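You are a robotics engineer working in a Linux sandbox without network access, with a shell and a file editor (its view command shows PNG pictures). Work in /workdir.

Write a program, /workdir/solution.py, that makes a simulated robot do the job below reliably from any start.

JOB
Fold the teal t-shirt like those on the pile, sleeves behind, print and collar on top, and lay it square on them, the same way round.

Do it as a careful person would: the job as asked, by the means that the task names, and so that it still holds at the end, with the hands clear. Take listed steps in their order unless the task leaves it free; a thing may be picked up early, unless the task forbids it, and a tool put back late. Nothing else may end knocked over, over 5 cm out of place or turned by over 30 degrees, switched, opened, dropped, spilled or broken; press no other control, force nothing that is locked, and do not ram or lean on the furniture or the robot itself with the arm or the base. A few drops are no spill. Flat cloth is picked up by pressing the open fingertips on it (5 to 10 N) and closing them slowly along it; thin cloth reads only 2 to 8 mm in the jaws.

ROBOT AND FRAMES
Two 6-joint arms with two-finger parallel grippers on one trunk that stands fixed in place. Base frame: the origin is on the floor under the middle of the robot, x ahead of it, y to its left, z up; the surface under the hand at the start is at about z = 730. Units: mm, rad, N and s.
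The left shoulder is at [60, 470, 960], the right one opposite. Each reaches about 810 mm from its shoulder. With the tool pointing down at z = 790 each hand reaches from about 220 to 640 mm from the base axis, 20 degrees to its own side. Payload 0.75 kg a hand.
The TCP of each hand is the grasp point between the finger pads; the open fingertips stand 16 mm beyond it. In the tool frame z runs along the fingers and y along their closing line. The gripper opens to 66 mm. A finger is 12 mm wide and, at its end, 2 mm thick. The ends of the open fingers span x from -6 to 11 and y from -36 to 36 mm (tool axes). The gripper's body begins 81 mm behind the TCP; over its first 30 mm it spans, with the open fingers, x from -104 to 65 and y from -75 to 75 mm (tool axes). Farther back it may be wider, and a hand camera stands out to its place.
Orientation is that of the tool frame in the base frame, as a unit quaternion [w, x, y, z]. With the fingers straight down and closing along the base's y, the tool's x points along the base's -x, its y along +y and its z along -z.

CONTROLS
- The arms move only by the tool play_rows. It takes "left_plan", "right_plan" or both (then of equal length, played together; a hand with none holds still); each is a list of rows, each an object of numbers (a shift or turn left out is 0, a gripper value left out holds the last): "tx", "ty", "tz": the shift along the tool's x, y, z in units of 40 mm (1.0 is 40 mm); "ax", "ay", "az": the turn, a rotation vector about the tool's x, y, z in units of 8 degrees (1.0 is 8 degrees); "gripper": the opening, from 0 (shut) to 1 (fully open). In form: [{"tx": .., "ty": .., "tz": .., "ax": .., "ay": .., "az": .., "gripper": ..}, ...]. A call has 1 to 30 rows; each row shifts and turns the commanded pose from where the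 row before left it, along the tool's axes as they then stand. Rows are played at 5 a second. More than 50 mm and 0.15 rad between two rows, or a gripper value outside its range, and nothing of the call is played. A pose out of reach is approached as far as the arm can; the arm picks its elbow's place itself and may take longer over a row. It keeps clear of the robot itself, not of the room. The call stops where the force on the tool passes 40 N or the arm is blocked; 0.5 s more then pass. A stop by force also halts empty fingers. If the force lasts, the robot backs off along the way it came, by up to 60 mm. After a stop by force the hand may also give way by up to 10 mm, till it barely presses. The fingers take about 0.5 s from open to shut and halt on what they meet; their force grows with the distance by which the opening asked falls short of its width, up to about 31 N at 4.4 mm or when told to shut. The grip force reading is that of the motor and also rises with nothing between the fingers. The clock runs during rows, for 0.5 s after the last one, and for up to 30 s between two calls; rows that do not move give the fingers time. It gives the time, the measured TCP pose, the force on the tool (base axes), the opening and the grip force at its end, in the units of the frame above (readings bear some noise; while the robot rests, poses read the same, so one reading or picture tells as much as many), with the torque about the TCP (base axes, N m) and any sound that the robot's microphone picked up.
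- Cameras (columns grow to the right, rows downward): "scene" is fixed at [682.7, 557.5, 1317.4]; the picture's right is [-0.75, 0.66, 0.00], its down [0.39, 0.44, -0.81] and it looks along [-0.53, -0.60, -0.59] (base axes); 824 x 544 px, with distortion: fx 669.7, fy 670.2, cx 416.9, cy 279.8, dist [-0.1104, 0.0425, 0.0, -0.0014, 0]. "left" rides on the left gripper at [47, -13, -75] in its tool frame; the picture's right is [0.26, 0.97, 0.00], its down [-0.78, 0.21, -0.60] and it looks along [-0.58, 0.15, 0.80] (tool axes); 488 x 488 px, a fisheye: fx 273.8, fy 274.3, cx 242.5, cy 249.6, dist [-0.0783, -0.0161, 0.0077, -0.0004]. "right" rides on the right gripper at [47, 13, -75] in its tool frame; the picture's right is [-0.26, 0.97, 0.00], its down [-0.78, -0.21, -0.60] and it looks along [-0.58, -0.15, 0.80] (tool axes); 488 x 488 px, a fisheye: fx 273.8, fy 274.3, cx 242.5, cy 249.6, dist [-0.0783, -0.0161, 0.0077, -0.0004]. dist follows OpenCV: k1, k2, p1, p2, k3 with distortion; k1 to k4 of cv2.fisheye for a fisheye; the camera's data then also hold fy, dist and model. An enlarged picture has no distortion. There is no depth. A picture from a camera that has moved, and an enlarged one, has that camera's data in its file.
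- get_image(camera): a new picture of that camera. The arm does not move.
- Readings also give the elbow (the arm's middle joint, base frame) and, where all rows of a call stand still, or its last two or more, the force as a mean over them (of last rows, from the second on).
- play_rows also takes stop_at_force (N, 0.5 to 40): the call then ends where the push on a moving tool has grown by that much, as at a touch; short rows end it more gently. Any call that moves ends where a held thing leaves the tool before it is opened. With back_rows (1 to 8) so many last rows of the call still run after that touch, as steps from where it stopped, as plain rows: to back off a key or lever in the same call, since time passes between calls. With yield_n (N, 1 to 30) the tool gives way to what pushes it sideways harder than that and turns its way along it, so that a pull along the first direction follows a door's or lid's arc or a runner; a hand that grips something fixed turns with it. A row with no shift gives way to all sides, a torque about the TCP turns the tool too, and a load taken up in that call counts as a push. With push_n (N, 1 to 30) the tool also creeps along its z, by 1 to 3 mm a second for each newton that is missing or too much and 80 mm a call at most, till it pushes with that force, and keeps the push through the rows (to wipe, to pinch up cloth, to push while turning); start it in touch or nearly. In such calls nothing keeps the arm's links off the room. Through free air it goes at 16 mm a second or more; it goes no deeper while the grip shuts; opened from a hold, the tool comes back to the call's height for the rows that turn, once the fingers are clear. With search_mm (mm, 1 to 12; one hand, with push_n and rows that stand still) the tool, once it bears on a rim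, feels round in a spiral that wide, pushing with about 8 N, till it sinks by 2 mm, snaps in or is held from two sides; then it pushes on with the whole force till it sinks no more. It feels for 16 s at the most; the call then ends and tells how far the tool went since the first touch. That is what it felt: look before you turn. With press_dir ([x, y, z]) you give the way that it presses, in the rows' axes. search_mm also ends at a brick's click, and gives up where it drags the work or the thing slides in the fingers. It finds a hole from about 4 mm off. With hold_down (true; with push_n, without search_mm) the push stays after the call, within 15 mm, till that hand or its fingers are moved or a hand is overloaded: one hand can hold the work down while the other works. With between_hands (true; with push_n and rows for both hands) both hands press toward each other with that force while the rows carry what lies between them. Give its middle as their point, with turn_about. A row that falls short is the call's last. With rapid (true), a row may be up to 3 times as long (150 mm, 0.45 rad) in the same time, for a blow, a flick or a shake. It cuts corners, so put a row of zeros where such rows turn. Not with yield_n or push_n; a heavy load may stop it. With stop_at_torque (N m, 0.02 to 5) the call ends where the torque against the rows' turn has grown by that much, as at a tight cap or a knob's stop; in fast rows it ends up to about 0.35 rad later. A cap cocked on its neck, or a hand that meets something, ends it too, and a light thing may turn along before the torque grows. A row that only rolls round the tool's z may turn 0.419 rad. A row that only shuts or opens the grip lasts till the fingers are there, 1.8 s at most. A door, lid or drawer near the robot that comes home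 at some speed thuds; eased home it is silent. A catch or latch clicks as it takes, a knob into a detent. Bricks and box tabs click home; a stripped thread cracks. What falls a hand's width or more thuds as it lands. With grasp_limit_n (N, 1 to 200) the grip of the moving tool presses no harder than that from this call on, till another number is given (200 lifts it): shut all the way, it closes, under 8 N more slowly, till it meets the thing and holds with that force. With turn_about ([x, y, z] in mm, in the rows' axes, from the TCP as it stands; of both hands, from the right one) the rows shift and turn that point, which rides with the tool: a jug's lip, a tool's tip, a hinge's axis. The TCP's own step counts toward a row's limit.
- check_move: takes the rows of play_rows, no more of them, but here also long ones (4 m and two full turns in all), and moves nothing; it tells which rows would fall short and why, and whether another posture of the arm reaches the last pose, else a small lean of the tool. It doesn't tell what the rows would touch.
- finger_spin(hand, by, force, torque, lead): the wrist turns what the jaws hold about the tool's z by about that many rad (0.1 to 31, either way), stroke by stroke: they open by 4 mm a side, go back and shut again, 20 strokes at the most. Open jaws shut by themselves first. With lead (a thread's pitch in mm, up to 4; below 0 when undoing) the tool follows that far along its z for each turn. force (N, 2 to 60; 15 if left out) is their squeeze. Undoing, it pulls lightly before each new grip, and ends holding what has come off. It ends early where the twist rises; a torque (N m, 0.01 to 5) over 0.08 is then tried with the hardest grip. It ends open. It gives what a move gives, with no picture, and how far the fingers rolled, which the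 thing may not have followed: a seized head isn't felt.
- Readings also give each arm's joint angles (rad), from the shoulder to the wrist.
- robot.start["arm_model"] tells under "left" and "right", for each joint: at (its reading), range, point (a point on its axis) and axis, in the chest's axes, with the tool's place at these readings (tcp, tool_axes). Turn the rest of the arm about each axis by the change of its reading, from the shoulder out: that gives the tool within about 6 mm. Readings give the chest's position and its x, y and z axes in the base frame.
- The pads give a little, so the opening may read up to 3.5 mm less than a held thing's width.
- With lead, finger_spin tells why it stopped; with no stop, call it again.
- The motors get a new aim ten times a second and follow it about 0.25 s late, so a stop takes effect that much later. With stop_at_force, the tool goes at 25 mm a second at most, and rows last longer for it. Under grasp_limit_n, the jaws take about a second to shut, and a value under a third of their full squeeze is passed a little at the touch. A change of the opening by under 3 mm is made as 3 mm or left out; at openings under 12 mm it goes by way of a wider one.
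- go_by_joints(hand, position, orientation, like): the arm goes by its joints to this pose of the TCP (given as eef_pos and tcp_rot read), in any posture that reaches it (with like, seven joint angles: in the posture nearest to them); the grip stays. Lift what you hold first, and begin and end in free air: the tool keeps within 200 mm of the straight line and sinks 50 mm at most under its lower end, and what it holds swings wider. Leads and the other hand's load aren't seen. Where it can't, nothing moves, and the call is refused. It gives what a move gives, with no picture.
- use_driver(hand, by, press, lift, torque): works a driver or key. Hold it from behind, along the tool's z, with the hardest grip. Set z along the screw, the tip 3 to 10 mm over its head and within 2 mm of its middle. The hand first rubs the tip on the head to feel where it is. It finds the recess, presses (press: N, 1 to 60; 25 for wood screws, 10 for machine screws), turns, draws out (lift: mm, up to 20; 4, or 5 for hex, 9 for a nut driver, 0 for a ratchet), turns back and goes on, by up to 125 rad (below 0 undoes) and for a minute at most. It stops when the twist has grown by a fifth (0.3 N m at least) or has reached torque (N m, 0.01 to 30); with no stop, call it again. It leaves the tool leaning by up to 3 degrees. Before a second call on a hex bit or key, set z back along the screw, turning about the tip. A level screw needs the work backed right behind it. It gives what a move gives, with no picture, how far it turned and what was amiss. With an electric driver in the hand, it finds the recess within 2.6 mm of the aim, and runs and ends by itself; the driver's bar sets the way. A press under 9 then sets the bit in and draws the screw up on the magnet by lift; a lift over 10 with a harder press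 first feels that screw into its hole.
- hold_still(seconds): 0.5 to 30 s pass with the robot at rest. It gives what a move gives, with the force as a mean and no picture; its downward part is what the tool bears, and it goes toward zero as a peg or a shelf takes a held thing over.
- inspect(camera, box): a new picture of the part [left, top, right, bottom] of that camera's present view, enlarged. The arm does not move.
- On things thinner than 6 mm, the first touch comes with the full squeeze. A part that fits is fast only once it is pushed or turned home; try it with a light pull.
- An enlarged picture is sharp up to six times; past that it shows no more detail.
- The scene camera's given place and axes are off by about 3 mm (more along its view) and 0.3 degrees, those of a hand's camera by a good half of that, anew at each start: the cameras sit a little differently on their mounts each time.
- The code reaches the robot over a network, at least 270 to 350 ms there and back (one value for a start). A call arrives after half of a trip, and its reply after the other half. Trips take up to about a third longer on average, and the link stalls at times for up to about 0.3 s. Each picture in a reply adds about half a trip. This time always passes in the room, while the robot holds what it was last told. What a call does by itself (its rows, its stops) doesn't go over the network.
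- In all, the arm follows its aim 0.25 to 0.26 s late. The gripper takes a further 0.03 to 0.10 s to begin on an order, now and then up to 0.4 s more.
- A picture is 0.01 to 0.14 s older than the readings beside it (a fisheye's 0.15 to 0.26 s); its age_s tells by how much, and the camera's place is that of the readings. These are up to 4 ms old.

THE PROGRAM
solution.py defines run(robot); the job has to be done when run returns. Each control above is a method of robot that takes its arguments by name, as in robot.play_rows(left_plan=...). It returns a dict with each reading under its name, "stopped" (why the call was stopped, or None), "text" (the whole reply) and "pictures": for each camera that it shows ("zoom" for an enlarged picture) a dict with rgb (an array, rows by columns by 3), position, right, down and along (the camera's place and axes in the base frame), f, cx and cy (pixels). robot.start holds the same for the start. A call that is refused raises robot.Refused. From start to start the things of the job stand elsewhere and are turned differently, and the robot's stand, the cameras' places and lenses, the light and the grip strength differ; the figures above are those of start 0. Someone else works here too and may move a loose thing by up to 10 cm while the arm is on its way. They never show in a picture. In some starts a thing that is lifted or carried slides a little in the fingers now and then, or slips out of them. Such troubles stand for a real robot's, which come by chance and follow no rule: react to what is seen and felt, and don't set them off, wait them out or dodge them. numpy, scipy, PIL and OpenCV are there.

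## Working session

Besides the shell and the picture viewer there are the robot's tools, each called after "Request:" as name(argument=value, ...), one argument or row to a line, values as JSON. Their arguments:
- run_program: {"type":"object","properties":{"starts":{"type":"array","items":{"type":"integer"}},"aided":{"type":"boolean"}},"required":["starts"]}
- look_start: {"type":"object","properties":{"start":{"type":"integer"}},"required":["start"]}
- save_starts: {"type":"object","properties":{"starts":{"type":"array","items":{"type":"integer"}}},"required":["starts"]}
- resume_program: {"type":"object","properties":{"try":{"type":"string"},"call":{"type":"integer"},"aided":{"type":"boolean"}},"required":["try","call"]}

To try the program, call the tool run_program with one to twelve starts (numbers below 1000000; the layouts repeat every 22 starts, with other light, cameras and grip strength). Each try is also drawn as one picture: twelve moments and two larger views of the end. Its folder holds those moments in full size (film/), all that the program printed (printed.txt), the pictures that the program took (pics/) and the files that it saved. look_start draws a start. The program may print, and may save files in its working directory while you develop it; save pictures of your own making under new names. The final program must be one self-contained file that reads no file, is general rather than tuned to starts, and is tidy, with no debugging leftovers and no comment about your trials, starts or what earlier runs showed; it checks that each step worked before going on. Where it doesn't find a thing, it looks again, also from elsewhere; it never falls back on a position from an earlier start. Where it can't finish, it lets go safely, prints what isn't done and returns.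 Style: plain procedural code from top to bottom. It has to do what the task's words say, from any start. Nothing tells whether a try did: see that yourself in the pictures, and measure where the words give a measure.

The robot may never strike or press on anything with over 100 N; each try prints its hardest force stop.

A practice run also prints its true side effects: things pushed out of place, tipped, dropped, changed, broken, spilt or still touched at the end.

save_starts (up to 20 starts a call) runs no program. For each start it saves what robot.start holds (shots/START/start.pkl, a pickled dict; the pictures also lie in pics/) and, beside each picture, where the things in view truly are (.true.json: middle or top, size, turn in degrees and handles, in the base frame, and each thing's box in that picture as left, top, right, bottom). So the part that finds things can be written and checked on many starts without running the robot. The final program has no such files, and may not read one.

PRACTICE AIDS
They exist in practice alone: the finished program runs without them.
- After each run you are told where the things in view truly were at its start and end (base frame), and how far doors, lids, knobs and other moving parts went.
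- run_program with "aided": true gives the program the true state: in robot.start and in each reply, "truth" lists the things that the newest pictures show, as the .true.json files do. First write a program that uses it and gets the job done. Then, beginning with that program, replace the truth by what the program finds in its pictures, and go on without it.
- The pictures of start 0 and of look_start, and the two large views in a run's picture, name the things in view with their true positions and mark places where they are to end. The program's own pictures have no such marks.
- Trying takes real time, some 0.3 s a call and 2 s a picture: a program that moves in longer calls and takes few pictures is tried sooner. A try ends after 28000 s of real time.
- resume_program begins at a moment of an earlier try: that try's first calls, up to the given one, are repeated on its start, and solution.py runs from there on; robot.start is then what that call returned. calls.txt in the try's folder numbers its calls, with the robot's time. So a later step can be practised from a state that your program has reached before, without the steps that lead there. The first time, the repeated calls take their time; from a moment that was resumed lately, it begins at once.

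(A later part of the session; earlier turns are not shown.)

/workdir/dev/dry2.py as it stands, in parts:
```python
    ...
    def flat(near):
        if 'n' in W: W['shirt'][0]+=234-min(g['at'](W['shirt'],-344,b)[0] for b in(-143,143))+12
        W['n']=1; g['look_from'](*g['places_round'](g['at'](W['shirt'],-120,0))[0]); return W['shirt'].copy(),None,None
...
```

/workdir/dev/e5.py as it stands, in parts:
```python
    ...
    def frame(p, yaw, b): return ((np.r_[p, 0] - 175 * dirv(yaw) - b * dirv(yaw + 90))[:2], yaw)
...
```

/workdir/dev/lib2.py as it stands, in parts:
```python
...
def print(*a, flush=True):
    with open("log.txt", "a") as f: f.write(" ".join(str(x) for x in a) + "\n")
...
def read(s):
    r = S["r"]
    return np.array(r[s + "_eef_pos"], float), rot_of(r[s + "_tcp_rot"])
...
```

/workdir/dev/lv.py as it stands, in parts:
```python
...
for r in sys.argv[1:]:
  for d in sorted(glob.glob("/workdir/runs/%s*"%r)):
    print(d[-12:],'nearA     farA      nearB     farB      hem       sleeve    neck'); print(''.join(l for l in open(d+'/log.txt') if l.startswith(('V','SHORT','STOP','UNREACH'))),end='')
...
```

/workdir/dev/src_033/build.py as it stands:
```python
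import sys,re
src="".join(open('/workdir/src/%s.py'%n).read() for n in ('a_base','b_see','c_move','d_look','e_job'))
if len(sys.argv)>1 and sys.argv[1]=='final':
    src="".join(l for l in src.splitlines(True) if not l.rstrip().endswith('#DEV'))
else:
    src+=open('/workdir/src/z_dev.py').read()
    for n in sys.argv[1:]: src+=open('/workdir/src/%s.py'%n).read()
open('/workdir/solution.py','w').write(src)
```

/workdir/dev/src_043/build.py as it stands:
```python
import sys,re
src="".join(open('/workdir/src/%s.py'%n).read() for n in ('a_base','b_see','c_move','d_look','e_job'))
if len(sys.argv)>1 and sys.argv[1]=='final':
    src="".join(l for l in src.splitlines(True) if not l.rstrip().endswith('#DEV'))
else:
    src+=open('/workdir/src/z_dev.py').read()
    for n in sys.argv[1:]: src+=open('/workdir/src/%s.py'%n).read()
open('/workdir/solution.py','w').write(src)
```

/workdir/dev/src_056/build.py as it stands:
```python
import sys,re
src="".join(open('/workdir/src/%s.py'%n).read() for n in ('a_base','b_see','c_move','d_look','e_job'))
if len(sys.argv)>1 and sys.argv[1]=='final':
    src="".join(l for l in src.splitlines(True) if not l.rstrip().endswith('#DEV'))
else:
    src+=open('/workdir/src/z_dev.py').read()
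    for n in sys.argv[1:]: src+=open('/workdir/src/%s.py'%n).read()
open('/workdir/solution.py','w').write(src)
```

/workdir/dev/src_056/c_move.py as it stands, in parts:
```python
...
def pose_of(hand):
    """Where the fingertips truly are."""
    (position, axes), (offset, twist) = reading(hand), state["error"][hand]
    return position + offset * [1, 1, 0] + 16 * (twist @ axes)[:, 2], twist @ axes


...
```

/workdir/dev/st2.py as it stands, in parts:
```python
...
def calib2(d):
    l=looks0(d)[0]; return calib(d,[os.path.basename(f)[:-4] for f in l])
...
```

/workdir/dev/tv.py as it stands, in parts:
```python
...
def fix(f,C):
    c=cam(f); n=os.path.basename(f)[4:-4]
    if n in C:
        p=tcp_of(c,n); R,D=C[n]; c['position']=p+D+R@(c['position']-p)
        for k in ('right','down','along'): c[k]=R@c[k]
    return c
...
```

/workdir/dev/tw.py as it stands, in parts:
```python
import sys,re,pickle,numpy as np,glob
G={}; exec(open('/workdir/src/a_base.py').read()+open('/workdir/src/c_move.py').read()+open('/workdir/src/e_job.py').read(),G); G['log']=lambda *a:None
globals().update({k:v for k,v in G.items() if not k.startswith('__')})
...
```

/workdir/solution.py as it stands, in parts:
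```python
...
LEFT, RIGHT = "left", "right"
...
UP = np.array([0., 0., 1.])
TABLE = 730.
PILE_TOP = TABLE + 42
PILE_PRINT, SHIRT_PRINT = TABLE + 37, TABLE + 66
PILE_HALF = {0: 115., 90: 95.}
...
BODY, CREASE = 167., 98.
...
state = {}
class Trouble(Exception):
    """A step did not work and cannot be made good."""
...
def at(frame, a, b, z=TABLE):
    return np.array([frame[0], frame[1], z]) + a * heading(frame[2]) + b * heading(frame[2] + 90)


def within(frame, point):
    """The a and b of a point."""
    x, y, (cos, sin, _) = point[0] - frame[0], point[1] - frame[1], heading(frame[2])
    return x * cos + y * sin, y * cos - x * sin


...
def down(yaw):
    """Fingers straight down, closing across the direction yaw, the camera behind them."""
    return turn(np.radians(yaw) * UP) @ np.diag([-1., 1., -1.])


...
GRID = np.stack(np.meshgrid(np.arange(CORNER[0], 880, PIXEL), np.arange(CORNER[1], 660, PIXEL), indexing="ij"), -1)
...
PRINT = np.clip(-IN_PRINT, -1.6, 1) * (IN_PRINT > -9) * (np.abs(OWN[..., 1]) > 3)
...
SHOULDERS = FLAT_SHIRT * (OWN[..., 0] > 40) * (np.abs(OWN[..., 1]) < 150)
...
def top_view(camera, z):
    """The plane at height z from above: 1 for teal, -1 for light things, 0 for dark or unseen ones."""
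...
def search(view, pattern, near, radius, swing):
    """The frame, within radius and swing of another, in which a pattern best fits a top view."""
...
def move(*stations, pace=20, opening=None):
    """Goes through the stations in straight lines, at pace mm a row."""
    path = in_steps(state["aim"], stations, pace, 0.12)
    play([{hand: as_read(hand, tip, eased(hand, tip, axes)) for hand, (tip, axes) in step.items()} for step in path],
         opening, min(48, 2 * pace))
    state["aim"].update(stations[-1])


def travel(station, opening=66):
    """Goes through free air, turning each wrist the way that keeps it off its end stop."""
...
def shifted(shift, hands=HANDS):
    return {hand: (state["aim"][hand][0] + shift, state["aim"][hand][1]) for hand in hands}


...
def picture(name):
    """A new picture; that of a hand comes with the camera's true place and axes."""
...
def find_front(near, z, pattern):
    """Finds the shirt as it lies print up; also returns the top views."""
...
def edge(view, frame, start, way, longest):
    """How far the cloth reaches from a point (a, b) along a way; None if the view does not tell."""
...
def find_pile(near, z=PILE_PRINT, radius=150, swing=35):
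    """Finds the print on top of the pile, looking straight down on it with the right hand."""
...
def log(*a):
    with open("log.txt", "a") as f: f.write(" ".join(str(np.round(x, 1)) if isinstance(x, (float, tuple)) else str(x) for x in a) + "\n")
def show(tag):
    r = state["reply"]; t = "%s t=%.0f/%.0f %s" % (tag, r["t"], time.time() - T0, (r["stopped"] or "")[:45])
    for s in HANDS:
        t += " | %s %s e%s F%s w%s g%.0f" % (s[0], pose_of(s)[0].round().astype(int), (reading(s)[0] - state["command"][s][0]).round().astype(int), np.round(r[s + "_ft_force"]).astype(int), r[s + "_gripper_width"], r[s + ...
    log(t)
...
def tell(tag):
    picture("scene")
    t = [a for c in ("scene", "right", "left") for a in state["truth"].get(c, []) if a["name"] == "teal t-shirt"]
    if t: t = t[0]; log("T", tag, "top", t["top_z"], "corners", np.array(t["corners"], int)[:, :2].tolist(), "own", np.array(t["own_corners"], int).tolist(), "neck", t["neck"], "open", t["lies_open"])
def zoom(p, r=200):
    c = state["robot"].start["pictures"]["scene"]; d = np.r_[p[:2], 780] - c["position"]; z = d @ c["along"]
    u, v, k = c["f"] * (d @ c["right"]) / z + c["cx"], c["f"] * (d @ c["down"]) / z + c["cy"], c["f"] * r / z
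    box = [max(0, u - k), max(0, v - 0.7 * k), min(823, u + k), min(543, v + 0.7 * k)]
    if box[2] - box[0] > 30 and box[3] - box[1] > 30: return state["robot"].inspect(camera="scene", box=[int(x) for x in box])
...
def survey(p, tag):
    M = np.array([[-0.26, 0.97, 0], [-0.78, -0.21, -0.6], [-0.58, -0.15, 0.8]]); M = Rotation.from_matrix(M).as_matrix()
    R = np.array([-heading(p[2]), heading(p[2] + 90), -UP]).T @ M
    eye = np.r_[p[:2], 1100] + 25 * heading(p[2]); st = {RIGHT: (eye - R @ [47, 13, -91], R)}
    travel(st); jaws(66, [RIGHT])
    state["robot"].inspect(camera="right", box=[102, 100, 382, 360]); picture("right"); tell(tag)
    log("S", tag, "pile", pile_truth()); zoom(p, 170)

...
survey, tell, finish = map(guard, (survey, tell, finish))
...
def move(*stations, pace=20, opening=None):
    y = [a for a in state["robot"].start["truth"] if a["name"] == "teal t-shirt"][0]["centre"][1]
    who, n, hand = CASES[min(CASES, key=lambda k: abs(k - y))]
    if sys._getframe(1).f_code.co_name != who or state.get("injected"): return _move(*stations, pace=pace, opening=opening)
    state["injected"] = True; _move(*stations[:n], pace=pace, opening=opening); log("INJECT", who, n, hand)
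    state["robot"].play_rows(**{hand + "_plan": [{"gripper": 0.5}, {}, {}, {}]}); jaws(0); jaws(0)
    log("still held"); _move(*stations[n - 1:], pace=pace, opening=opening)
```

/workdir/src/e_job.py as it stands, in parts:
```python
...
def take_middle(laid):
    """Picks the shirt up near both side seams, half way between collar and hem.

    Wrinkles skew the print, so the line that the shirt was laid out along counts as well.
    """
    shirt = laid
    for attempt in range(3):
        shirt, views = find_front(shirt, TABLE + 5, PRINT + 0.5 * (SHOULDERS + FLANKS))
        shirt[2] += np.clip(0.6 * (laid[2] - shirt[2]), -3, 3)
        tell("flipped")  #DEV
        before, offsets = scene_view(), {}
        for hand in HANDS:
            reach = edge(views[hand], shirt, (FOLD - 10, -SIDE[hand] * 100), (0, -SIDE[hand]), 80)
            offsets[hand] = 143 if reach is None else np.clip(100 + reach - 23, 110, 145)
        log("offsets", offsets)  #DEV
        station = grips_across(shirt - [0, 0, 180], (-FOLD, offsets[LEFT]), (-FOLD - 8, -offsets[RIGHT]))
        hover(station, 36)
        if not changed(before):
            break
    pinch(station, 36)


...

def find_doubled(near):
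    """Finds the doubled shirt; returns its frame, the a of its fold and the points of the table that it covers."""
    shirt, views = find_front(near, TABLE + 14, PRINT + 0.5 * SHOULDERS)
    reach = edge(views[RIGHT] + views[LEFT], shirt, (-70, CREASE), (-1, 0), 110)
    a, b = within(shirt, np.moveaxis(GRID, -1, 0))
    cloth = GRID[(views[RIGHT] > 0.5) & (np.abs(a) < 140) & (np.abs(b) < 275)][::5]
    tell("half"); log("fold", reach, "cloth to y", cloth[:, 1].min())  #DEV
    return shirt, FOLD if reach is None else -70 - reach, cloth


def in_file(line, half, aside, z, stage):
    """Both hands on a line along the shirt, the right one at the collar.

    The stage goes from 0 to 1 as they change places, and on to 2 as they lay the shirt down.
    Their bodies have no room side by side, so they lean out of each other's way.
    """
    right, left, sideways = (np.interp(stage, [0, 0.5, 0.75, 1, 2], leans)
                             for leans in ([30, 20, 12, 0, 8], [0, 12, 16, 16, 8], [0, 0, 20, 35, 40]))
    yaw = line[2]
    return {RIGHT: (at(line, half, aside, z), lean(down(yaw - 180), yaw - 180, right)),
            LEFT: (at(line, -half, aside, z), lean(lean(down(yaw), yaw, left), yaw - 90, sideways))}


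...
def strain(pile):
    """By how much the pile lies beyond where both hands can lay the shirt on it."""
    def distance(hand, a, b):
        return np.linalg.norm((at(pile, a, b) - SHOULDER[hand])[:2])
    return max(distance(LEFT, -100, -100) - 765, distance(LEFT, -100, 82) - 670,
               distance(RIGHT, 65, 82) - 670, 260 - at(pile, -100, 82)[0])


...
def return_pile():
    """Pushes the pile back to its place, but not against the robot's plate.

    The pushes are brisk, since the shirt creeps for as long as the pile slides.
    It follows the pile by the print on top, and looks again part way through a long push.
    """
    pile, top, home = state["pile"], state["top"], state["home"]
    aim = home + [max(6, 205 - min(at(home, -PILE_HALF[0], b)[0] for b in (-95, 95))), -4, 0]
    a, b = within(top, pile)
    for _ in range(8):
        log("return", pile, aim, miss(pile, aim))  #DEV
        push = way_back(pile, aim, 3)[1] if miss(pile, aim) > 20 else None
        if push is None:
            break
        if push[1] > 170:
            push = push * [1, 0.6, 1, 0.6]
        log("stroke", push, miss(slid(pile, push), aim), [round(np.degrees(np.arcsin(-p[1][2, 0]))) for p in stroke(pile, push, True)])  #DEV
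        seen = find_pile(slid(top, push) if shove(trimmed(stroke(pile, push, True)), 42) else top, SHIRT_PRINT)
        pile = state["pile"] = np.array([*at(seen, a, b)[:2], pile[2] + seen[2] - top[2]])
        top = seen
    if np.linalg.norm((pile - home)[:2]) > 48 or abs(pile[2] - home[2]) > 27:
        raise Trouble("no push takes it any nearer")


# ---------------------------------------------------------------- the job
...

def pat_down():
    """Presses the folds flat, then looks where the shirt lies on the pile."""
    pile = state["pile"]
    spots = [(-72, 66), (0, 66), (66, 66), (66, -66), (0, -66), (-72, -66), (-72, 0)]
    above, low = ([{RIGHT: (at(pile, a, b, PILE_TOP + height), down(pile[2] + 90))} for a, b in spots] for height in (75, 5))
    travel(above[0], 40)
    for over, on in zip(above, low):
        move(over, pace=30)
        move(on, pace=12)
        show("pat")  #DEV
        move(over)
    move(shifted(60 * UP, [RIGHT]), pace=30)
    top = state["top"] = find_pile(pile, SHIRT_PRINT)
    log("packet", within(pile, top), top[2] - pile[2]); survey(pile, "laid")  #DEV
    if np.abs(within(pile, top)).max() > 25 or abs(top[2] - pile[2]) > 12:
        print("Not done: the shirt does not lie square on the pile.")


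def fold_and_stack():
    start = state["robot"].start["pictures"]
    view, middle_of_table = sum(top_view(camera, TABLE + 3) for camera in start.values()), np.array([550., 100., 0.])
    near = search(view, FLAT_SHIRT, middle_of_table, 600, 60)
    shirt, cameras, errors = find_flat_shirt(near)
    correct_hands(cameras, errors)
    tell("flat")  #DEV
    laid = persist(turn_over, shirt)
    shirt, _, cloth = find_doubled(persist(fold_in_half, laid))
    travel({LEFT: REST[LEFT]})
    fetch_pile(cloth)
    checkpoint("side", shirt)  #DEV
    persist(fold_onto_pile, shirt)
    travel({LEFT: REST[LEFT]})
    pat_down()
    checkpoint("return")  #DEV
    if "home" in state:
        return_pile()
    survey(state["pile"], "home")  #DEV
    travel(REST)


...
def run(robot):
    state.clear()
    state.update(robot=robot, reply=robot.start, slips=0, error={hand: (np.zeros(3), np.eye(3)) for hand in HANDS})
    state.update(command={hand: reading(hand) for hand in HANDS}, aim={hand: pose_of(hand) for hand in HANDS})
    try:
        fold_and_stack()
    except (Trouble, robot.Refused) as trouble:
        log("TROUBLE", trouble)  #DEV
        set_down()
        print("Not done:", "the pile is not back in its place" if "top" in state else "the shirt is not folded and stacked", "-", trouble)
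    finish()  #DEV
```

Request:
run_program(
  starts=[322,323,324,325,326,327],
  aided=true,
)

```text
start 322: the program ran to its end; ended at 356 s after 213 calls; force stops 0; side effects: none; picture: runs/057_start322/film.png
truly, at the start (base frame, mm): teal t-shirt middle [450.0, 186.0, 732.0], its own corners (two of the hem, then the upper outer ends) [[246.0, -14.0, 732.0], [196.0, 315.0, 732.0], [525.0, 453.0, 733.0], [602.0, -46.0, 733.0]], the middle of its top edge [651.0, 217.0, 732.0], 100% lying open; folded teal t-shirt middle [411.0, -331.0, 761.0], turned -69.0 degrees; folded teal t-shirt middle [424.0, -333.0, 740.0], turned -71.0 degrees
truly, at the end (base frame, mm): teal t-shirt middle [415.0, -334.0, 783.0], its own corners (two of the hem, then the upper outer ends) [[487.0, -293.0, 773.0], [507.0, -331.0, 783.0], [430.0, -269.0, 773.0], [461.0, -362.0, 782.0]], the middle of its top edge [527.0, -300.0, 772.0], 29% lying open; folded teal t-shirt middle [417.0, -331.0, 761.0], turned -70.0 degrees; folded teal t-shirt middle [430.0, -329.0, 740.0], turned -72.0 degrees; mixing dish middle [372.0, -750.0, 928.0], turned 0.0 degrees

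start 323: the program ran to its end; ended at 88 s after 62 calls; force stops 0; side effects: none; picture: runs/057_start323/film.png
truly, at the start (base frame, mm): teal t-shirt middle [456.0, 175.0, 732.0], its own corners (two of the hem, then the upper outer ends) [[221.0, 14.0, 732.0], [228.0, 347.0, 732.0], [577.0, 425.0, 733.0], [565.0, -80.0, 733.0]], the middle of its top edge [659.0, 170.0, 732.0], 100% lying open; folded teal t-shirt middle [395.0, -294.0, 761.0], turned -100.0 degrees; folded teal t-shirt middle [403.0, -309.0, 740.0], turned -102.0 degrees
truly, at the end (base frame, mm): teal t-shirt middle [302.0, 265.0, 751.0], its own corners (two of the hem, then the upper outer ends) [[289.0, 178.0, 793.0], [284.0, 331.0, 773.0], [302.0, 310.0, 731.0], [193.0, 215.0, 727.0]], the middle of its top edge [211.0, 256.0, 733.0], 23% lying open; folded teal t-shirt middle [395.0, -294.0, 761.0], turned -100.0 degrees; folded teal t-shirt middle [403.0, -309.0, 740.0], turned -102.0 degrees
Not done: the shirt is not folded and stacked - the shirt's hem does not show

start 324: the program ran to its end; ended at 383 s after 213 calls; force stops 0; side effects: none; picture: runs/057_start324/film.png
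truly, at the start (base frame, mm): teal t-shirt middle [458.0, 129.0, 732.0], its own corners (two of the hem, then the upper outer ends) [[192.0, 26.0, 732.0], [275.0, 348.0, 732.0], [632.0, 345.0, 733.0], [506.0, -144.0, 733.0]], the middle of its top edge [654.0, 79.0, 732.0], 100% lying open; folded teal t-shirt middle [359.0, -337.0, 761.0], turned -58.0 degrees; folded teal t-shirt middle [371.0, -342.0, 740.0], turned -61.0 degrees
truly, at the end (base frame, mm): teal t-shirt middle [304.0, -383.0, 773.0], its own corners (two of the hem, then the upper outer ends) [[354.0, -422.0, 777.0], [233.0, -363.0, 740.0], [304.0, -300.0, 773.0], [378.0, -376.0, 778.0]], the middle of its top edge [448.0, -363.0, 773.0], 30% lying open; folded teal t-shirt middle [371.0, -333.0, 761.0], turned -64.0 degrees; folded teal t-shirt middle [376.0, -332.0, 740.0], turned -65.0 degrees; mixing dish middle [372.0, -750.0, 928.0], turned 0.0 degrees

start 325: the program ran to its end; ended at 289 s after 181 calls; force stops 2, the hardest at 42 N; side effects: tee pile was pushed out of place; picture: runs/057_start325/film.png
truly, at the start (base frame, mm): teal t-shirt middle [521.0, 149.0, 732.0], its own corners (two of the hem, then the upper outer ends) [[273.0, 8.0, 732.0], [308.0, 339.0, 732.0], [662.0, 388.0, 733.0], [609.0, -114.0, 733.0]], the middle of its top edge [723.0, 128.0, 732.0], 100% lying open; folded teal t-shirt middle [504.0, -320.0, 761.0], turned -89.0 degrees; folded teal t-shirt middle [515.0, -328.0, 740.0], turned -92.0 degrees
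truly, at the end (base frame, mm): teal t-shirt middle [484.0, 83.0, 760.0], its own corners (two of the hem, then the upper outer ends) [[446.0, 47.0, 731.0], [489.0, 49.0, 731.0], [482.0, 159.0, 731.0], [476.0, 16.0, 731.0]], the middle of its top edge [406.0, 158.0, 748.0], 17% lying open; folded teal t-shirt middle [410.0, -154.0, 761.0], turned -94.0 degrees; folded teal t-shirt middle [428.0, -178.0, 740.0], turned -95.0 degrees
Not done: the shirt is not folded and stacked - the shirt's print does not show

start 326: the program ran to its end; ended at 331 s after 185 calls; force stops 0; side effects: none; picture: runs/057_start326/film.png
truly, at the start (base frame, mm): teal t-shirt middle [481.0, 158.0, 732.0], its own corners (two of the hem, then the upper outer ends) [[254.0, -14.0, 732.0], [245.0, 319.0, 732.0], [589.0, 413.0, 733.0], [603.0, -91.0, 733.0]], the middle of its top edge [684.0, 163.0, 732.0], 100% lying open
truly, at the end (base frame, mm): teal t-shirt middle [395.0, -404.0, 783.0], its own corners (two of the hem, then the upper outer ends) [[450.0, -313.0, 773.0], [451.0, -353.0, 773.0], [385.0, -330.0, 773.0], [440.0, -412.0, 781.0]], the middle of its top edge [504.0, -375.0, 777.0], 28% lying open; folded teal t-shirt middle [398.0, -398.0, 761.0], turned -68.0 degrees; folded teal t-shirt middle [411.0, -399.0, 740.0], turned -68.0 degrees

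start 327: the program ran to its end; ended at 231 s after 144 calls; force stops 0; side effects: tee pile was pushed out of place; picture: runs/057_start327/film.png
truly, at the start (base frame, mm): teal t-shirt middle [472.0, 106.0, 732.0], its own corners (two of the hem, then the upper outer ends) [[262.0, -87.0, 732.0], [223.0, 244.0, 732.0], [557.0, 370.0, 733.0], [616.0, -132.0, 733.0]], the middle of its top edge [673.0, 129.0, 732.0], 100% lying open; folded teal t-shirt middle [434.0, -321.0, 761.0], turned -74.0 degrees; folded teal t-shirt middle [447.0, -320.0, 740.0], turned -76.0 degrees
truly, at the end (base frame, mm): teal t-shirt middle [463.0, 99.0, 762.0], its own corners (two of the hem, then the upper outer ends) [[447.0, 134.0, 761.0], [453.0, 26.0, 732.0], [477.0, 60.0, 731.0], [468.0, 37.0, 748.0]], the middle of its top edge [453.0, 177.0, 746.0], 14% lying open; folded teal t-shirt middle [396.0, -139.0, 761.0], turned -96.0 degrees; folded teal t-shirt middle [404.0, -163.0, 740.0], turned -96.0 degrees
truly, parts that move: second sink counter drawer slides from 0 (shut) to 475 (open) mm: 0 at the start, 0 to 0 on the way, 0 at the end
Not done: the shirt is not folded and stacked - the shirt's print does not show
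```

```bash
cd /workdir; for d in runs/057_*; do echo "== $d"; cat $d/printed.txt | cut -c1-200; sed -n '/INJECT/,$p' $d/log.txt | grep -v "press\|^pat\|^  print\|^down\|^pushed" | cut -c1-150 | head -9; done
```

```text
== runs/057_start322
INJECT turn_over 1 left
SLIP t=52/387  | l [315 310 784] e[-3  2 -6] F[ 1 -1 -9] w0.0 g23 | r [349   8 779] e[ -3  -3 -12] F[-2 -2 -4] w2.3 g28
hem [325.9 -19.1 730. ] [267.4 309.7 730. ] 1.3 1.0
T dragged top 759.0 corners [[504, 449], [271, 307], [323, 5], [583, -48]] own [[330, 2, 735], [300, 309, 732], [504, 449, 732], [583, -48, 732]] neck
shut t=76/534  | l [290 293 748] e[ 2  0 -4] F[  7  -6 -12] w4.0 g33 | r [340   4 734] e[ -2   0 -10] F[ 9 16 -5] w4.5 g32
hung t=82/611  | l [ 235  236 1183] e[-1  1  2] F[ -6  10 -14] w3.9 g33 | r [ 184  -54 1183] e[ 3  4 -8] F[ 7 17 13] w4.5 g32
laid t=91/711  | l [681 157 752] e[ 2 -3  8] F[ 5 -3  4] w3.9 g33 | r [ 625 -128  748] e[-3  5  4] F[8 7 3] w4.4 g33
front [411.6  79.5 165.2]
T flipped top 759.0 corners [[431, 284], [339, -123], [639, -140], [704, 179]] own [[625, -125, 736], [695, 167, 737], [419, 232, 754], [338, -112, 73
== runs/057_start323
Not done: the shirt is not folded and stacked - the shirt's hem does not show
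INJECT turn_over 3 right
SLIP t=62/464  | l [ 235  241 1184] e[-1  3  3] F[ -5   9 -11] w3.0 g27 | r [ 184  -52 1178] e[ 0  4 -3] F[ -2  -8 -12] w0.0 g23
hem [196.1 181.8 730. ] [332.3 486.8 730. ] 0.8 0.4
hem [163.8 162.2 730. ] [356.  435.4 730. ] 0.7 0.5
hem [193.2 177.  730. ] [328.8 482.2 730. ] 0.7 0.5
TROUBLE the shirt's hem does not show
T end top 795.0 corners [[334, 379], [181, 289], [199, 163], [415, 271]] own [[289, 178, 793], [284, 331, 773], [302, 310, 731], [193, 215, 727]] neck
endpile [array([ 395., -294.,  -10.]), array([ 403., -309.,  -12.])]
end t=87/574  | l [319 402 957] e[1 1 0] F[ 6 -5  2] w39.9 g0 | r [321  59 962] e[0 1 2] F[-10 -23  -8] w39.9 g0
== runs/057_start324
INJECT fold_in_half 1 right
SLIP t=110/728  | l [475 189 781] e[ -3  -1 -13] F[ 14 -10  -6] w3.3 g16 | r [417 -98 781] e[ -4  -2 -11] F[4 6 0] w0.0 g19
front [389.8  67.8 168.5]
T flipped top 776.0 corners [[399, 275], [327, -126], [579, -141], [637, 176]] own [[580, -137, 752], [627, 161, 749], [388, 232, 745], [336, -123, 73
offsets {'left': 136.0, 'right': 145.0}
changed [0, 441]
shut t=141/959  | l [528 182 736] e[ -4  -1 -12] F[ 14 -10  -5] w2.2 g7 | r [470 -98 736] e[-3  1 -8] F[14 13 -4] w3.2 g25
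CP half 140.8
hung t=148/1020  | l [217 318 986] e[-3  0 -3] F[ 0  1 -8] w2.2 g7 | r [218  25 991] e[  1  -1 -12] F[-1 -6 -8] w3.1 g25
== runs/057_start325
Not done: the shirt is not folded and stacked - the shirt's print does not show
INJECT fold_in_half 3 left
SLIP t=77/553  | l [217 313 982] e[-1 -1 -3] F[ 2 -1 -7] w0.0 g24 | r [220  32 970] e[  2   2 -15] F[-1 -2 -9] w2.8 g33
front [266.7 -45.4 218.6]
T flipped top 773.0 corners [[292, 153], [180, 107], [317, -156], [465, -105]] own [[332, -59, 731], [295, 151, 741], [185, 116, 646], [312, -145, 734
offsets {'left': 143, 'right': 135.0}
changed [0, 123]
shut t=110/784  | l [278 147 740] e[ 3  2 -8] F[ 5 -9 -9] w3.2 g33 | r [430 -94 736] e[-3  1 -8] F[15 16 -6] w4.2 g30
CP half 110.0
hung t=116/844  | l [219 316 985] e[ 2 -3 -1] F[ 4 -4 -6] w3.0 g33 | r [218  28 995] e[ 1  1 -8] F[ -3 -14 -10] w4.0 g30
== runs/057_start326
INJECT swing_round 1 left
still held
hung t=182/1119  | l [ 511   87 1091] e[  5  -2 -19] F[ 22 -19  13] w5.0 g24 | r [ 351   83 1087] e[  2   3 -23] F[ 2 -2 -9] w7.6 g13
turned t=191/1224  | l [ 315  -95 1147] e[ 6  1 -9] F[ 6 -5  4] w4.5 g24 | r [ 464 -125 1146] e[ 0  1 -6] F[-10  -9 -13] w6.7 g12
T turned top 1172.0 corners [[496, -105], [296, -100], [330, -174], [523, -168]] own [[473, -117, 1133], [500, -115, 897], [443, -155, 825], [429, -97
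CP lay 191.4
laid t=205/1366  | l [324 -77 795] e[ 11   9 -14] F[ 4  1 -4] w4.3 g24 | r [ 464 -109  794] e[-3  5  2] F[7 7 3] w6.7 g12
T laid top 818.0 corners [[290, -79], [270, -235], [484, -266], [503, -114]] own [[468, -106, 778], [459, -152, 773], [413, -99, 772], [418, -197, 781
pile [ 393.7 -194.5   -6.6] [array([ 389., -167.,   -9.]), array([ 396., -193.,   -8.])]
== runs/057_start327
Not done: the shirt is not folded and stacked - the shirt's print does not show
INJECT swing_round 3 right
SLIP t=194/1224  | l [ 506   94 1091] e[  4  -3 -18] F[ 12 -10   3] w6.0 g14 | r [ 339   98 1092] e[  1   4 -17] F[ 6 26  8] w0.0 g15
pile [ 392.9 -142.3   -5.8] [array([ 396., -139.,   -6.]), array([ 404., -163.,   -6.])]
front None
front None
front None
TROUBLE the shirt's print does not show
T end top 825.0 corners [[456, 204], [401, 73], [469, 9], [554, 111]] own [[447, 134, 761], [453, 26, 732], [477, 60, 731], [468, 37, 748]] neck [453.
endpile [array([ 396., -139.,   -6.]), array([ 404., -163.,   -6.])]
```

```bash
cd /workdir; cat runs/0{32,33,34,41,42,43,44,46,49,56}_*/log.txt | grep "^fold" | awk '{print $2}' | sort -n | uniq -c | awk '{printf "%s:%s ",$2,$1}'; echo; grep -h "^fold\|^packet\|^front" runs/057_start32[45]/log.txt; cat runs/0{41,42,43,44,46,49,56}_*/log.txt | grep "^offsets" | tr -d "{}',:" | awk '{print $3; print $5}' | sort -n | uniq -c | awk '{printf "%s:%s ",$2,$1}'; echo; cat runs/0{41,42,43,44,46,49,56}_*/log.txt | grep -c "^STOP\|^SHORT\|^TROUBLE\|^UNREACH"; grep -H "^STOP\|^SHORT\|^TROUBLE\|^UNREACH" runs/0{44,46,56}_*/log.txt | cut -c1-170 | head; cat dev/top.py
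```

```text
26.0:1 27.0:1 31.0:1 32.0:2 33.0:3 34.0:1 35.0:8 36.0:17 37.0:12 38.0:16 39.0:19 40.0:10 41.0:18 42.0:8 43.0:8 44.0:14 45.0:18 46.0:17 47.0:14 48.0:13 49.0:15 50.0:10 51.0:10 52.0:3 
front [371.7  70.2 169.1]
front [389.8  67.8 168.5]
front [359.5 130.2 201.3]
fold 48.0 cloth to y -16.0
front [358.6 129.5 198.7]
fold 53.0 cloth to y -172.0
packet [-13.9 -24.2] -10.8
front [375.5  64.8 169.4]
front [266.7 -45.4 218.6]
front [408.1 143.  182.1]
fold 48.0 cloth to y -16.0
front [407.1 142.2 186.6]
fold 41.0 cloth to y -146.0
front None
front None
front None
123.0:1 125.0:1 126.0:1 128.0:1 129.0:2 131.0:3 132.0:2 133.0:4 134.0:4 135.0:5 136.0:10 137.0:12 138.0:12 139.0:18 140.0:25 141.0:18 142.0:13 143:1 143.0:13 144.0:7 145.0:13 
18
runs/044_start247/log.txt:SHORT right hand : row 2 (row 2: joint 5 at its end (1 is at the shoulder); short by 4.0 mm and 0.052 rad) t=277/1569  | l [328 331 999] e[-2  1
runs/046_start282/log.txt:SHORT right hand : row 1 (row 1: joint 5 at its end (1 is at the shoulder); short by 4.0 mm and 0.052 rad) t=249/1528  | l [331 330 998] e[ 1  0
runs/056_start306/log.txt:SHORT right hand : row 2 (row 2: joint 5 at its end (1 is at the shoulder); short by 4.0 mm and 0.052 rad) t=278/2774  | l [ 330  330 1000] e[0 
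# to-scale top views of the packet in the top slab's frame (1 px = 1 mm), slab outline overlaid
from st2 import *
import re
def render(d,f,P,C,z=795):
    c=cam(f); R,D=C['right']; p=tcp_of(c,'right') if False else None
    full=sorted(g for g in glob.glob(d+'/pics/*_right.png') if g<f)
    c0=dict(c); M=np.array(MOUNT['right'][1]); A=np.array([c['right'],c['down'],c['along']])
    p=c['position']-(A.T@np.linalg.inv(M.T))@MOUNT['right'][0]
    c['position']=p+D+R@(c['position']-p)
    for k in ('right','down','along'): c[k]=R@c[k]
    a,b=np.meshgrid(np.arange(150,-150,-1.),np.arange(125,-125,-1.),indexing='ij')
    X=np.r_[P[:2],z]+a[...,None]*heading(P[2])+b[...,None]*heading(P[2]+90)
    u,v,ok=geo.project(c,X); im=cv2.remap(c['rgb'],np.float32(u),np.float32(v),cv2.INTER_LINEAR).copy()
    cv2.rectangle(im,(125-94,150-114),(125+94,150+114),(255,0,0),1)
    return im
if __name__=='__main__':
    ims=[]; k=int(os.environ.get('K',-1))
    for d in sys.argv[1:]:
        z=[f for f in sorted(glob.glob(d+'/pics/*zoom.png')) if cam(f)['position'][2]<1200]
        if not z: continue
        t=open(d+'/log.txt').read(); S=re.findall(r'^S .*pile \[array\(\[(.*?)\]',t,re.M) or re.findall(r'^pile .*?array\(\[(.*?)\]',t.split('\npacket')[0],re.M)[-1:]+re.findall(r'^pile .*?array\(\[(.*?)\]',t,re.M)[-1:]+re.findall(r'^endpile .*?array\(\[(.*?)\]',t,re.M)
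        for i in ([k] if k!=99 else range(len(z))):
            im=render(d,z[i],np.array(eval(S[i])),calib2(d)); cv2.putText(im,d.split('start')[1],(3,14),0,0.5,(0,0,255),2); ims.append(im)
    n=int(os.environ.get('N',4))
    while len(ims)%n: ims.append(ims[0]*0)
    geo.save('/workdir/pics/m.png',np.vstack([np.hstack(ims[i:i+n]) for i in range(0,len(ims),n)]))
```

```bash
cd /workdir/src; python3 - <<'E'
s=open('e_job.py').read()
old=s[s.index('def find_doubled'):s.index('def in_file')]
new='''def find_doubled(shirt):
    """Finds the doubled shirt; returns its frame, the a of its fold and the points of the table that it covers."""
    for _ in range(2):
        shirt, views = find_front(shirt, TABLE + 14, PRINT + 0.5 * SHOULDERS)
        reach = edge(views[RIGHT] + views[LEFT], shirt, (-70, CREASE), (-1, 0), 110)
        a, b = within(shirt, np.moveaxis(GRID, -1, 0))
        cloth = GRID[(views[RIGHT] > 0.5) & (np.abs(a) < 140) & (np.abs(b) < 275)][::5]
        tell("half"); log("fold", reach, "cloth to y", cloth[:, 1].min())  #DEV
        if reach is not None:
            return shirt, -70 - reach, cloth
    raise Trouble("the shirt does not lie doubled")


'''
s=s.replace(old,new)
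old=s[s.index('def pat_down'):s.index('def fold_and_stack')]
new='''def pat_down(pile):
    """Presses the folds flat."""
    spots = [(-72, 66), (0, 66), (66, 66), (66, -66), (0, -66), (-72, -66), (-72, 0)]
    above, low = ([{RIGHT: (at(pile, a, b, PILE_TOP + height), down(pile[2] + 90))} for a, b in spots] for height in (75, 5))
    travel(above[0], 40)
    for over, on in zip(above, low):
        move(over, pace=30)
        move(on, pace=12)
        show("pat")  #DEV
        move(over)
    move(shifted(60 * UP, [RIGHT]), pace=30)


def check_stack(pile):
    """Looks whether the print lies in the middle of the pile and no cloth stands out; returns the print's frame."""
    top = find_pile(pile, SHIRT_PRINT)
    a, b = within(pile, np.moveaxis(GRID, -1, 0))
    beyond = np.maximum(np.abs(a) - PILE_HALF[0], np.abs(b) - PILE_HALF[90])
    stray = (top_view(picture(RIGHT), SHIRT_PRINT) > 0.8) & (beyond > 28) & (beyond < 120)
    log("packet", within(pile, top), top[2] - pile[2], stray.sum()); survey(pile, "laid")  #DEV
    if np.abs(within(pile, top)).max() > 25 or abs(top[2] - pile[2]) > 12 or stray.sum() > 50:
        print("Not done: the shirt does not lie square on the pile.")
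    return top


'''
s=s.replace(old,new)
s=s.replace('''    pat_down()
''','''    pat_down(state["pile"])
    state["top"] = check_stack(state["pile"])
''')
s=s.replace('''        raise Trouble("no push takes it any nearer")
''','''        raise Trouble("no push takes it any nearer")
    del state["home"]
''')
s=s.replace('''        print("Not done:", "the pile is not back in its place" if "top" in state else "the shirt is not folded and stacked", "-", trouble)
''','''        print("Stopped:", trouble)
        if "top" not in state:
            print("Not done: the shirt is not folded and stacked.")
        if "home" in state:
            print("Not done: the pile is not back in its place.")
''')
open('e_job.py','w').write(s)
E
python3 build.py final; cd ..; python3 -m pyflakes solution.py 2>&1 | head; grep -c "" solution.py; grep -n "DEV\|log(\|show(\|tell(\|truth\|checkpoint\|survey" solution.py; awk 'length>135' solution.py | wc -l
cat > dev/chk.py <<'E'
# offline test of the stray-cloth check on the look after the pat
from st2 import *
import re
G={}; exec(open('/workdir/solution.py').read(),G)
arr=lambda s:np.array(s.replace(',',' ').split(),float)
for d in [d for r in sys.argv[1:] for d in sorted(glob.glob('/workdir/runs/%s*'%r))]:
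    z=[f for f in sorted(glob.glob(d+'/pics/*zoom.png'))]
    L=open(d+'/log.txt').read().splitlines()
    if not z: continue
    k=[k for k,l in enumerate(L) if l.startswith('turned')][-1]
    pile=arr(re.search(r'\[(.*?)\]',[l for l in L[:k] if l.startswith('pile')][-1]).group(1))
    f=[f for f in sorted(glob.glob(d+'/pics/*_right.png')) if f<z[0]][-1]; c=fix(f,calib2(d))
    a,b=G['within'](pile,np.moveaxis(G['GRID'],-1,0)); be=np.maximum(abs(a)-115,abs(b)-95); v=G['top_view'](c,796)>0.8
    print(d[-3:],[int((v&(be>m)&(be<120)).sum()) for m in (15,20,28)],end='; ')
E
cd dev; python3 chk.py 056 057 046
```

```text
python3.13: No module named pyflakes
970
2
300 [0, 0, 0]; 301 [0, 0, 0]; 302 [0, 0, 0]; 303 [0, 0, 0]; 304 [0, 0, 0]; 305 [0, 0, 0]; 306 [0, 0, 0]; 307 [0, 0, 0]; 308 [0, 0, 0]; 309 [0, 0, 0]; 310 [0, 0, 0]; 311 [0, 0, 0]; 322 [0, 0, 0]; 324 [769, 613, 376]; 326 [0, 0, 0]; 267 [0, 0, 0]; 273 [0, 0, 0]; 275 [0, 0, 0]; 276 [0, 0, 0]; 277 [0, 0, 0]; 278 [0, 0, 0]; 279 [0, 0, 0]; 280 [0, 0, 0]; 281 [0, 0, 0]; 282 [0, 0, 0]; 283 [0, 0, 0]; 284 [0, 0, 0]; 
```

```bash
cd /workdir/src; sed -i 's/(beyond > 28)/(beyond > 25)/' e_job.py; python3 build.py final; cd ..; python3 - <<'E'
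import ast,re,collections
s=open('solution.py').read(); t=ast.parse(s)
loads=collections.Counter(n.id for n in ast.walk(t) if isinstance(n,ast.Name) and isinstance(n.ctx,ast.Load))
top=[n.name for n in t.body if isinstance(n,(ast.FunctionDef,ast.ClassDef))]+[x.id for n in t.body if isinstance(n,ast.Assign) for x in ast.walk(n) if isinstance(x,ast.Name) and isinstance(x.ctx,ast.Store)]
print('unused top',[n for n in set(top) if not loads[n]])
import builtins
for f in [n for n in t.body if isinstance(n,ast.FunctionDef)]:
    st={x.id for x in ast.walk(f) if isinstance(x,ast.Name) and isinstance(x.ctx,ast.Store)}|{a.arg for x in ast.walk(f) if isinstance(x,ast.arguments) for a in x.args+x.kwonlyargs+([x.vararg] if x.vararg else [])}|{x.name for x in ast.walk(f) if isinstance(x,(ast.FunctionDef,ast.ExceptHandler))}
    ld={x.id for x in ast.walk(f) if isinstance(x,ast.Name) and isinstance(x.ctx,ast.Load)}
    un=st-ld-{'_',f.name,None}; ud=ld-st-set(top)-set(dir(builtins))-{'np','cv2','re','map_coordinates','least_squares','minimize','Rotation'}
    if un or ud: print(f.name,'unused',un,'undefined',ud)
E
awk 'length>130 {print FNR": "$0}' solution.py; tail -62 solution.py; grep -n "^# ----" -B2 -A1 solution.py | head -60
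```

```text
unused top ['run']
press unused {'axes'} undefined set()
take_middle unused {'attempt'} undefined set()
way_back unused {'tip'} undefined set()
425:         move({hand: (tip + (tip - pose_of(hand)[0]) * [1, 1, 0] - 3 * UP, axes) for hand, (tip, axes) in station.items()}, pace=10)
486:     count = [cv2.erode(np.uint8((bare < -0.8) & (cloth > 0.8)), np.ones((4, 4))).sum() for bare, cloth in ((before, now), (now, before))]
713:     move(*[in_file(start, half, -aside, TABLE + height, 0) for aside, height in ((30, 60), (40, 200), (20, 380))], pace=18, opening=0)
783: FETCHES = {face: pushes(face, range(10, 300, 10), range(-most, most + 1, 6), range(-48, 49, 8)) for face, most in ((90, 24), (180, 12))}
831:         return effort + 5 * max(strain(frame) + 4, 0) + 3 * max(nearness, 0) + 0.5 * abs(frame[0] - ahead) + 1.5 * abs(frame[2] + 5)
        move(over, pace=30)
        move(on, pace=12)
        move(over)
    move(shifted(60 * UP, [RIGHT]), pace=30)


def check_stack(pile):
    """Looks whether the print lies in the middle of the pile and no cloth stands out; returns the print's frame."""
    top = find_pile(pile, SHIRT_PRINT)
    a, b = within(pile, np.moveaxis(GRID, -1, 0))
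    beyond = np.maximum(np.abs(a) - PILE_HALF[0], np.abs(b) - PILE_HALF[90])
    stray = (top_view(picture(RIGHT), SHIRT_PRINT) > 0.8) & (beyond > 25) & (beyond < 120)
    if np.abs(within(pile, top)).max() > 25 or abs(top[2] - pile[2]) > 12 or stray.sum() > 50:
        print("Not done: the shirt does not lie square on the pile.")
    return top


def fold_and_stack():
    start = state["robot"].start["pictures"]
    view, middle_of_table = sum(top_view(camera, TABLE + 3) for camera in start.values()), np.array([550., 100., 0.])
    near = search(view, FLAT_SHIRT, middle_of_table, 600, 60)
    shirt, cameras, errors = find_flat_shirt(near)
    correct_hands(cameras, errors)
    laid = persist(turn_over, shirt)
    shirt, _, cloth = find_doubled(persist(fold_in_half, laid))
    travel({LEFT: REST[LEFT]})
    fetch_pile(cloth)
    persist(fold_onto_pile, shirt)
    travel({LEFT: REST[LEFT]})
    pat_down(state["pile"])
    state["top"] = check_stack(state["pile"])
    if "home" in state:
        return_pile()
    travel(REST)


def set_down():
    """Lowers whatever the hands still hold, lets go of it and lifts them clear."""
    state.pop("trail", None)
    state["aim"].update({hand: pose_of(hand) for hand in HANDS})
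    shut = [hand for hand in HANDS if state["reply"][hand + "_gripper_width"] < 15]
    try:
        if shut:
            move(shifted(min(0, PILE_TOP + 60 - min(pose_of(hand)[0][2] for hand in shut)) * UP, shut))
        let_go(40, max(0, TABLE + 220 - min(pose_of(hand)[0][2] for hand in HANDS)) * UP)
    except (Trouble, state["robot"].Refused):
        state["robot"].play_rows(left_plan=[{"gripper": 1}], right_plan=[{"gripper": 1}])


def run(robot):
    state.clear()
    state.update(robot=robot, reply=robot.start, slips=0, error={hand: (np.zeros(3), np.eye(3)) for hand in HANDS})
    state.update(command={hand: reading(hand) for hand in HANDS}, aim={hand: pose_of(hand) for hand in HANDS})
    try:
        fold_and_stack()
    except (Trouble, robot.Refused) as trouble:
        set_down()
        print("Stopped:", trouble)
        if "top" not in state:
            print("Not done: the shirt is not folded and stacked.")
        if "home" in state:
            print("Not done: the pile is not back in its place.")
18-from scipy.spatial.transform import Rotation
19-
20:# ---------------------------------------------------------------- the robot and the garment
21-
--
85-
86-
87:# ---------------------------------------------------------------- seeing
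88-
--
225-
226-
227:# ---------------------------------------------------------------- moving
228-# A pose is (fingertip position, tool axes); a station gives a pose for one hand or both.
--
464-
465-
466:# ---------------------------------------------------------------- finding things
467-
--
576-
577-
578:# ---------------------------------------------------------------- folding
579-
--
739-
740-
741:# ---------------------------------------------------------------- sliding the pile
742-# A push is (its heading in the pile's frame, its length, its slant from that heading, the turn that it gives).
--
896-
897-
898:# ---------------------------------------------------------------- the job
899-
```

```bash
cd /workdir/src; python3 - <<'E'
def rep(f,a,b):
    s=open(f).read(); assert a in s,(f,a); open(f,'w').write(s.replace(a,b))
rep('c_move.py','''        move({hand: (tip + (tip - pose_of(hand)[0]) * [1, 1, 0] - 3 * UP, axes) for hand, (tip, axes) in station.items()}, pace=10)
''','''        move({hand: (tip + (tip - pose_of(hand)[0]) * [1, 1, 0] - 3 * UP, axes) for hand, (tip, axes) in station.items()},
             pace=10)
''')
rep('d_look.py','''.sum() for bare, cloth in ((before, now), (now, before))]''','''.sum()
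             for bare, cloth in ((before, now), (now, before))]''')
rep('e_job.py','''(20, 380))], pace=18, opening=0)''','''(20, 380))],
         pace=18, opening=0)''')
rep('e_job.py','''range(-48, 49, 8)) for face, most in ((90, 24), (180, 12))}''','''range(-48, 49, 8))
           for face, most in ((90, 24), (180, 12))}''')
rep('e_job.py','''        return effort + 5 * max(strain(frame) + 4, 0) + 3 * max(nearness, 0) + 0.5 * abs(frame[0] - ahead) + 1.5 * abs(frame[2] + 5)
''','''        amiss = 0.5 * abs(frame[0] - ahead) + 1.5 * abs(frame[2] + 5)
        return effort + amiss + 5 * max(strain(frame) + 4, 0) + 3 * max(nearness, 0)
''')
rep('e_job.py','''    for attempt in range(3):
        shirt, views = find_front(shirt, TABLE + 5''','''    for _ in range(3):
        shirt, views = find_front(shirt, TABLE + 5''')
E
python3 build.py final; cd ..; python3 -c "exec(open('solution.py').read())" && cp solution.py dev/final_058.py
```

```text
(no output)
```

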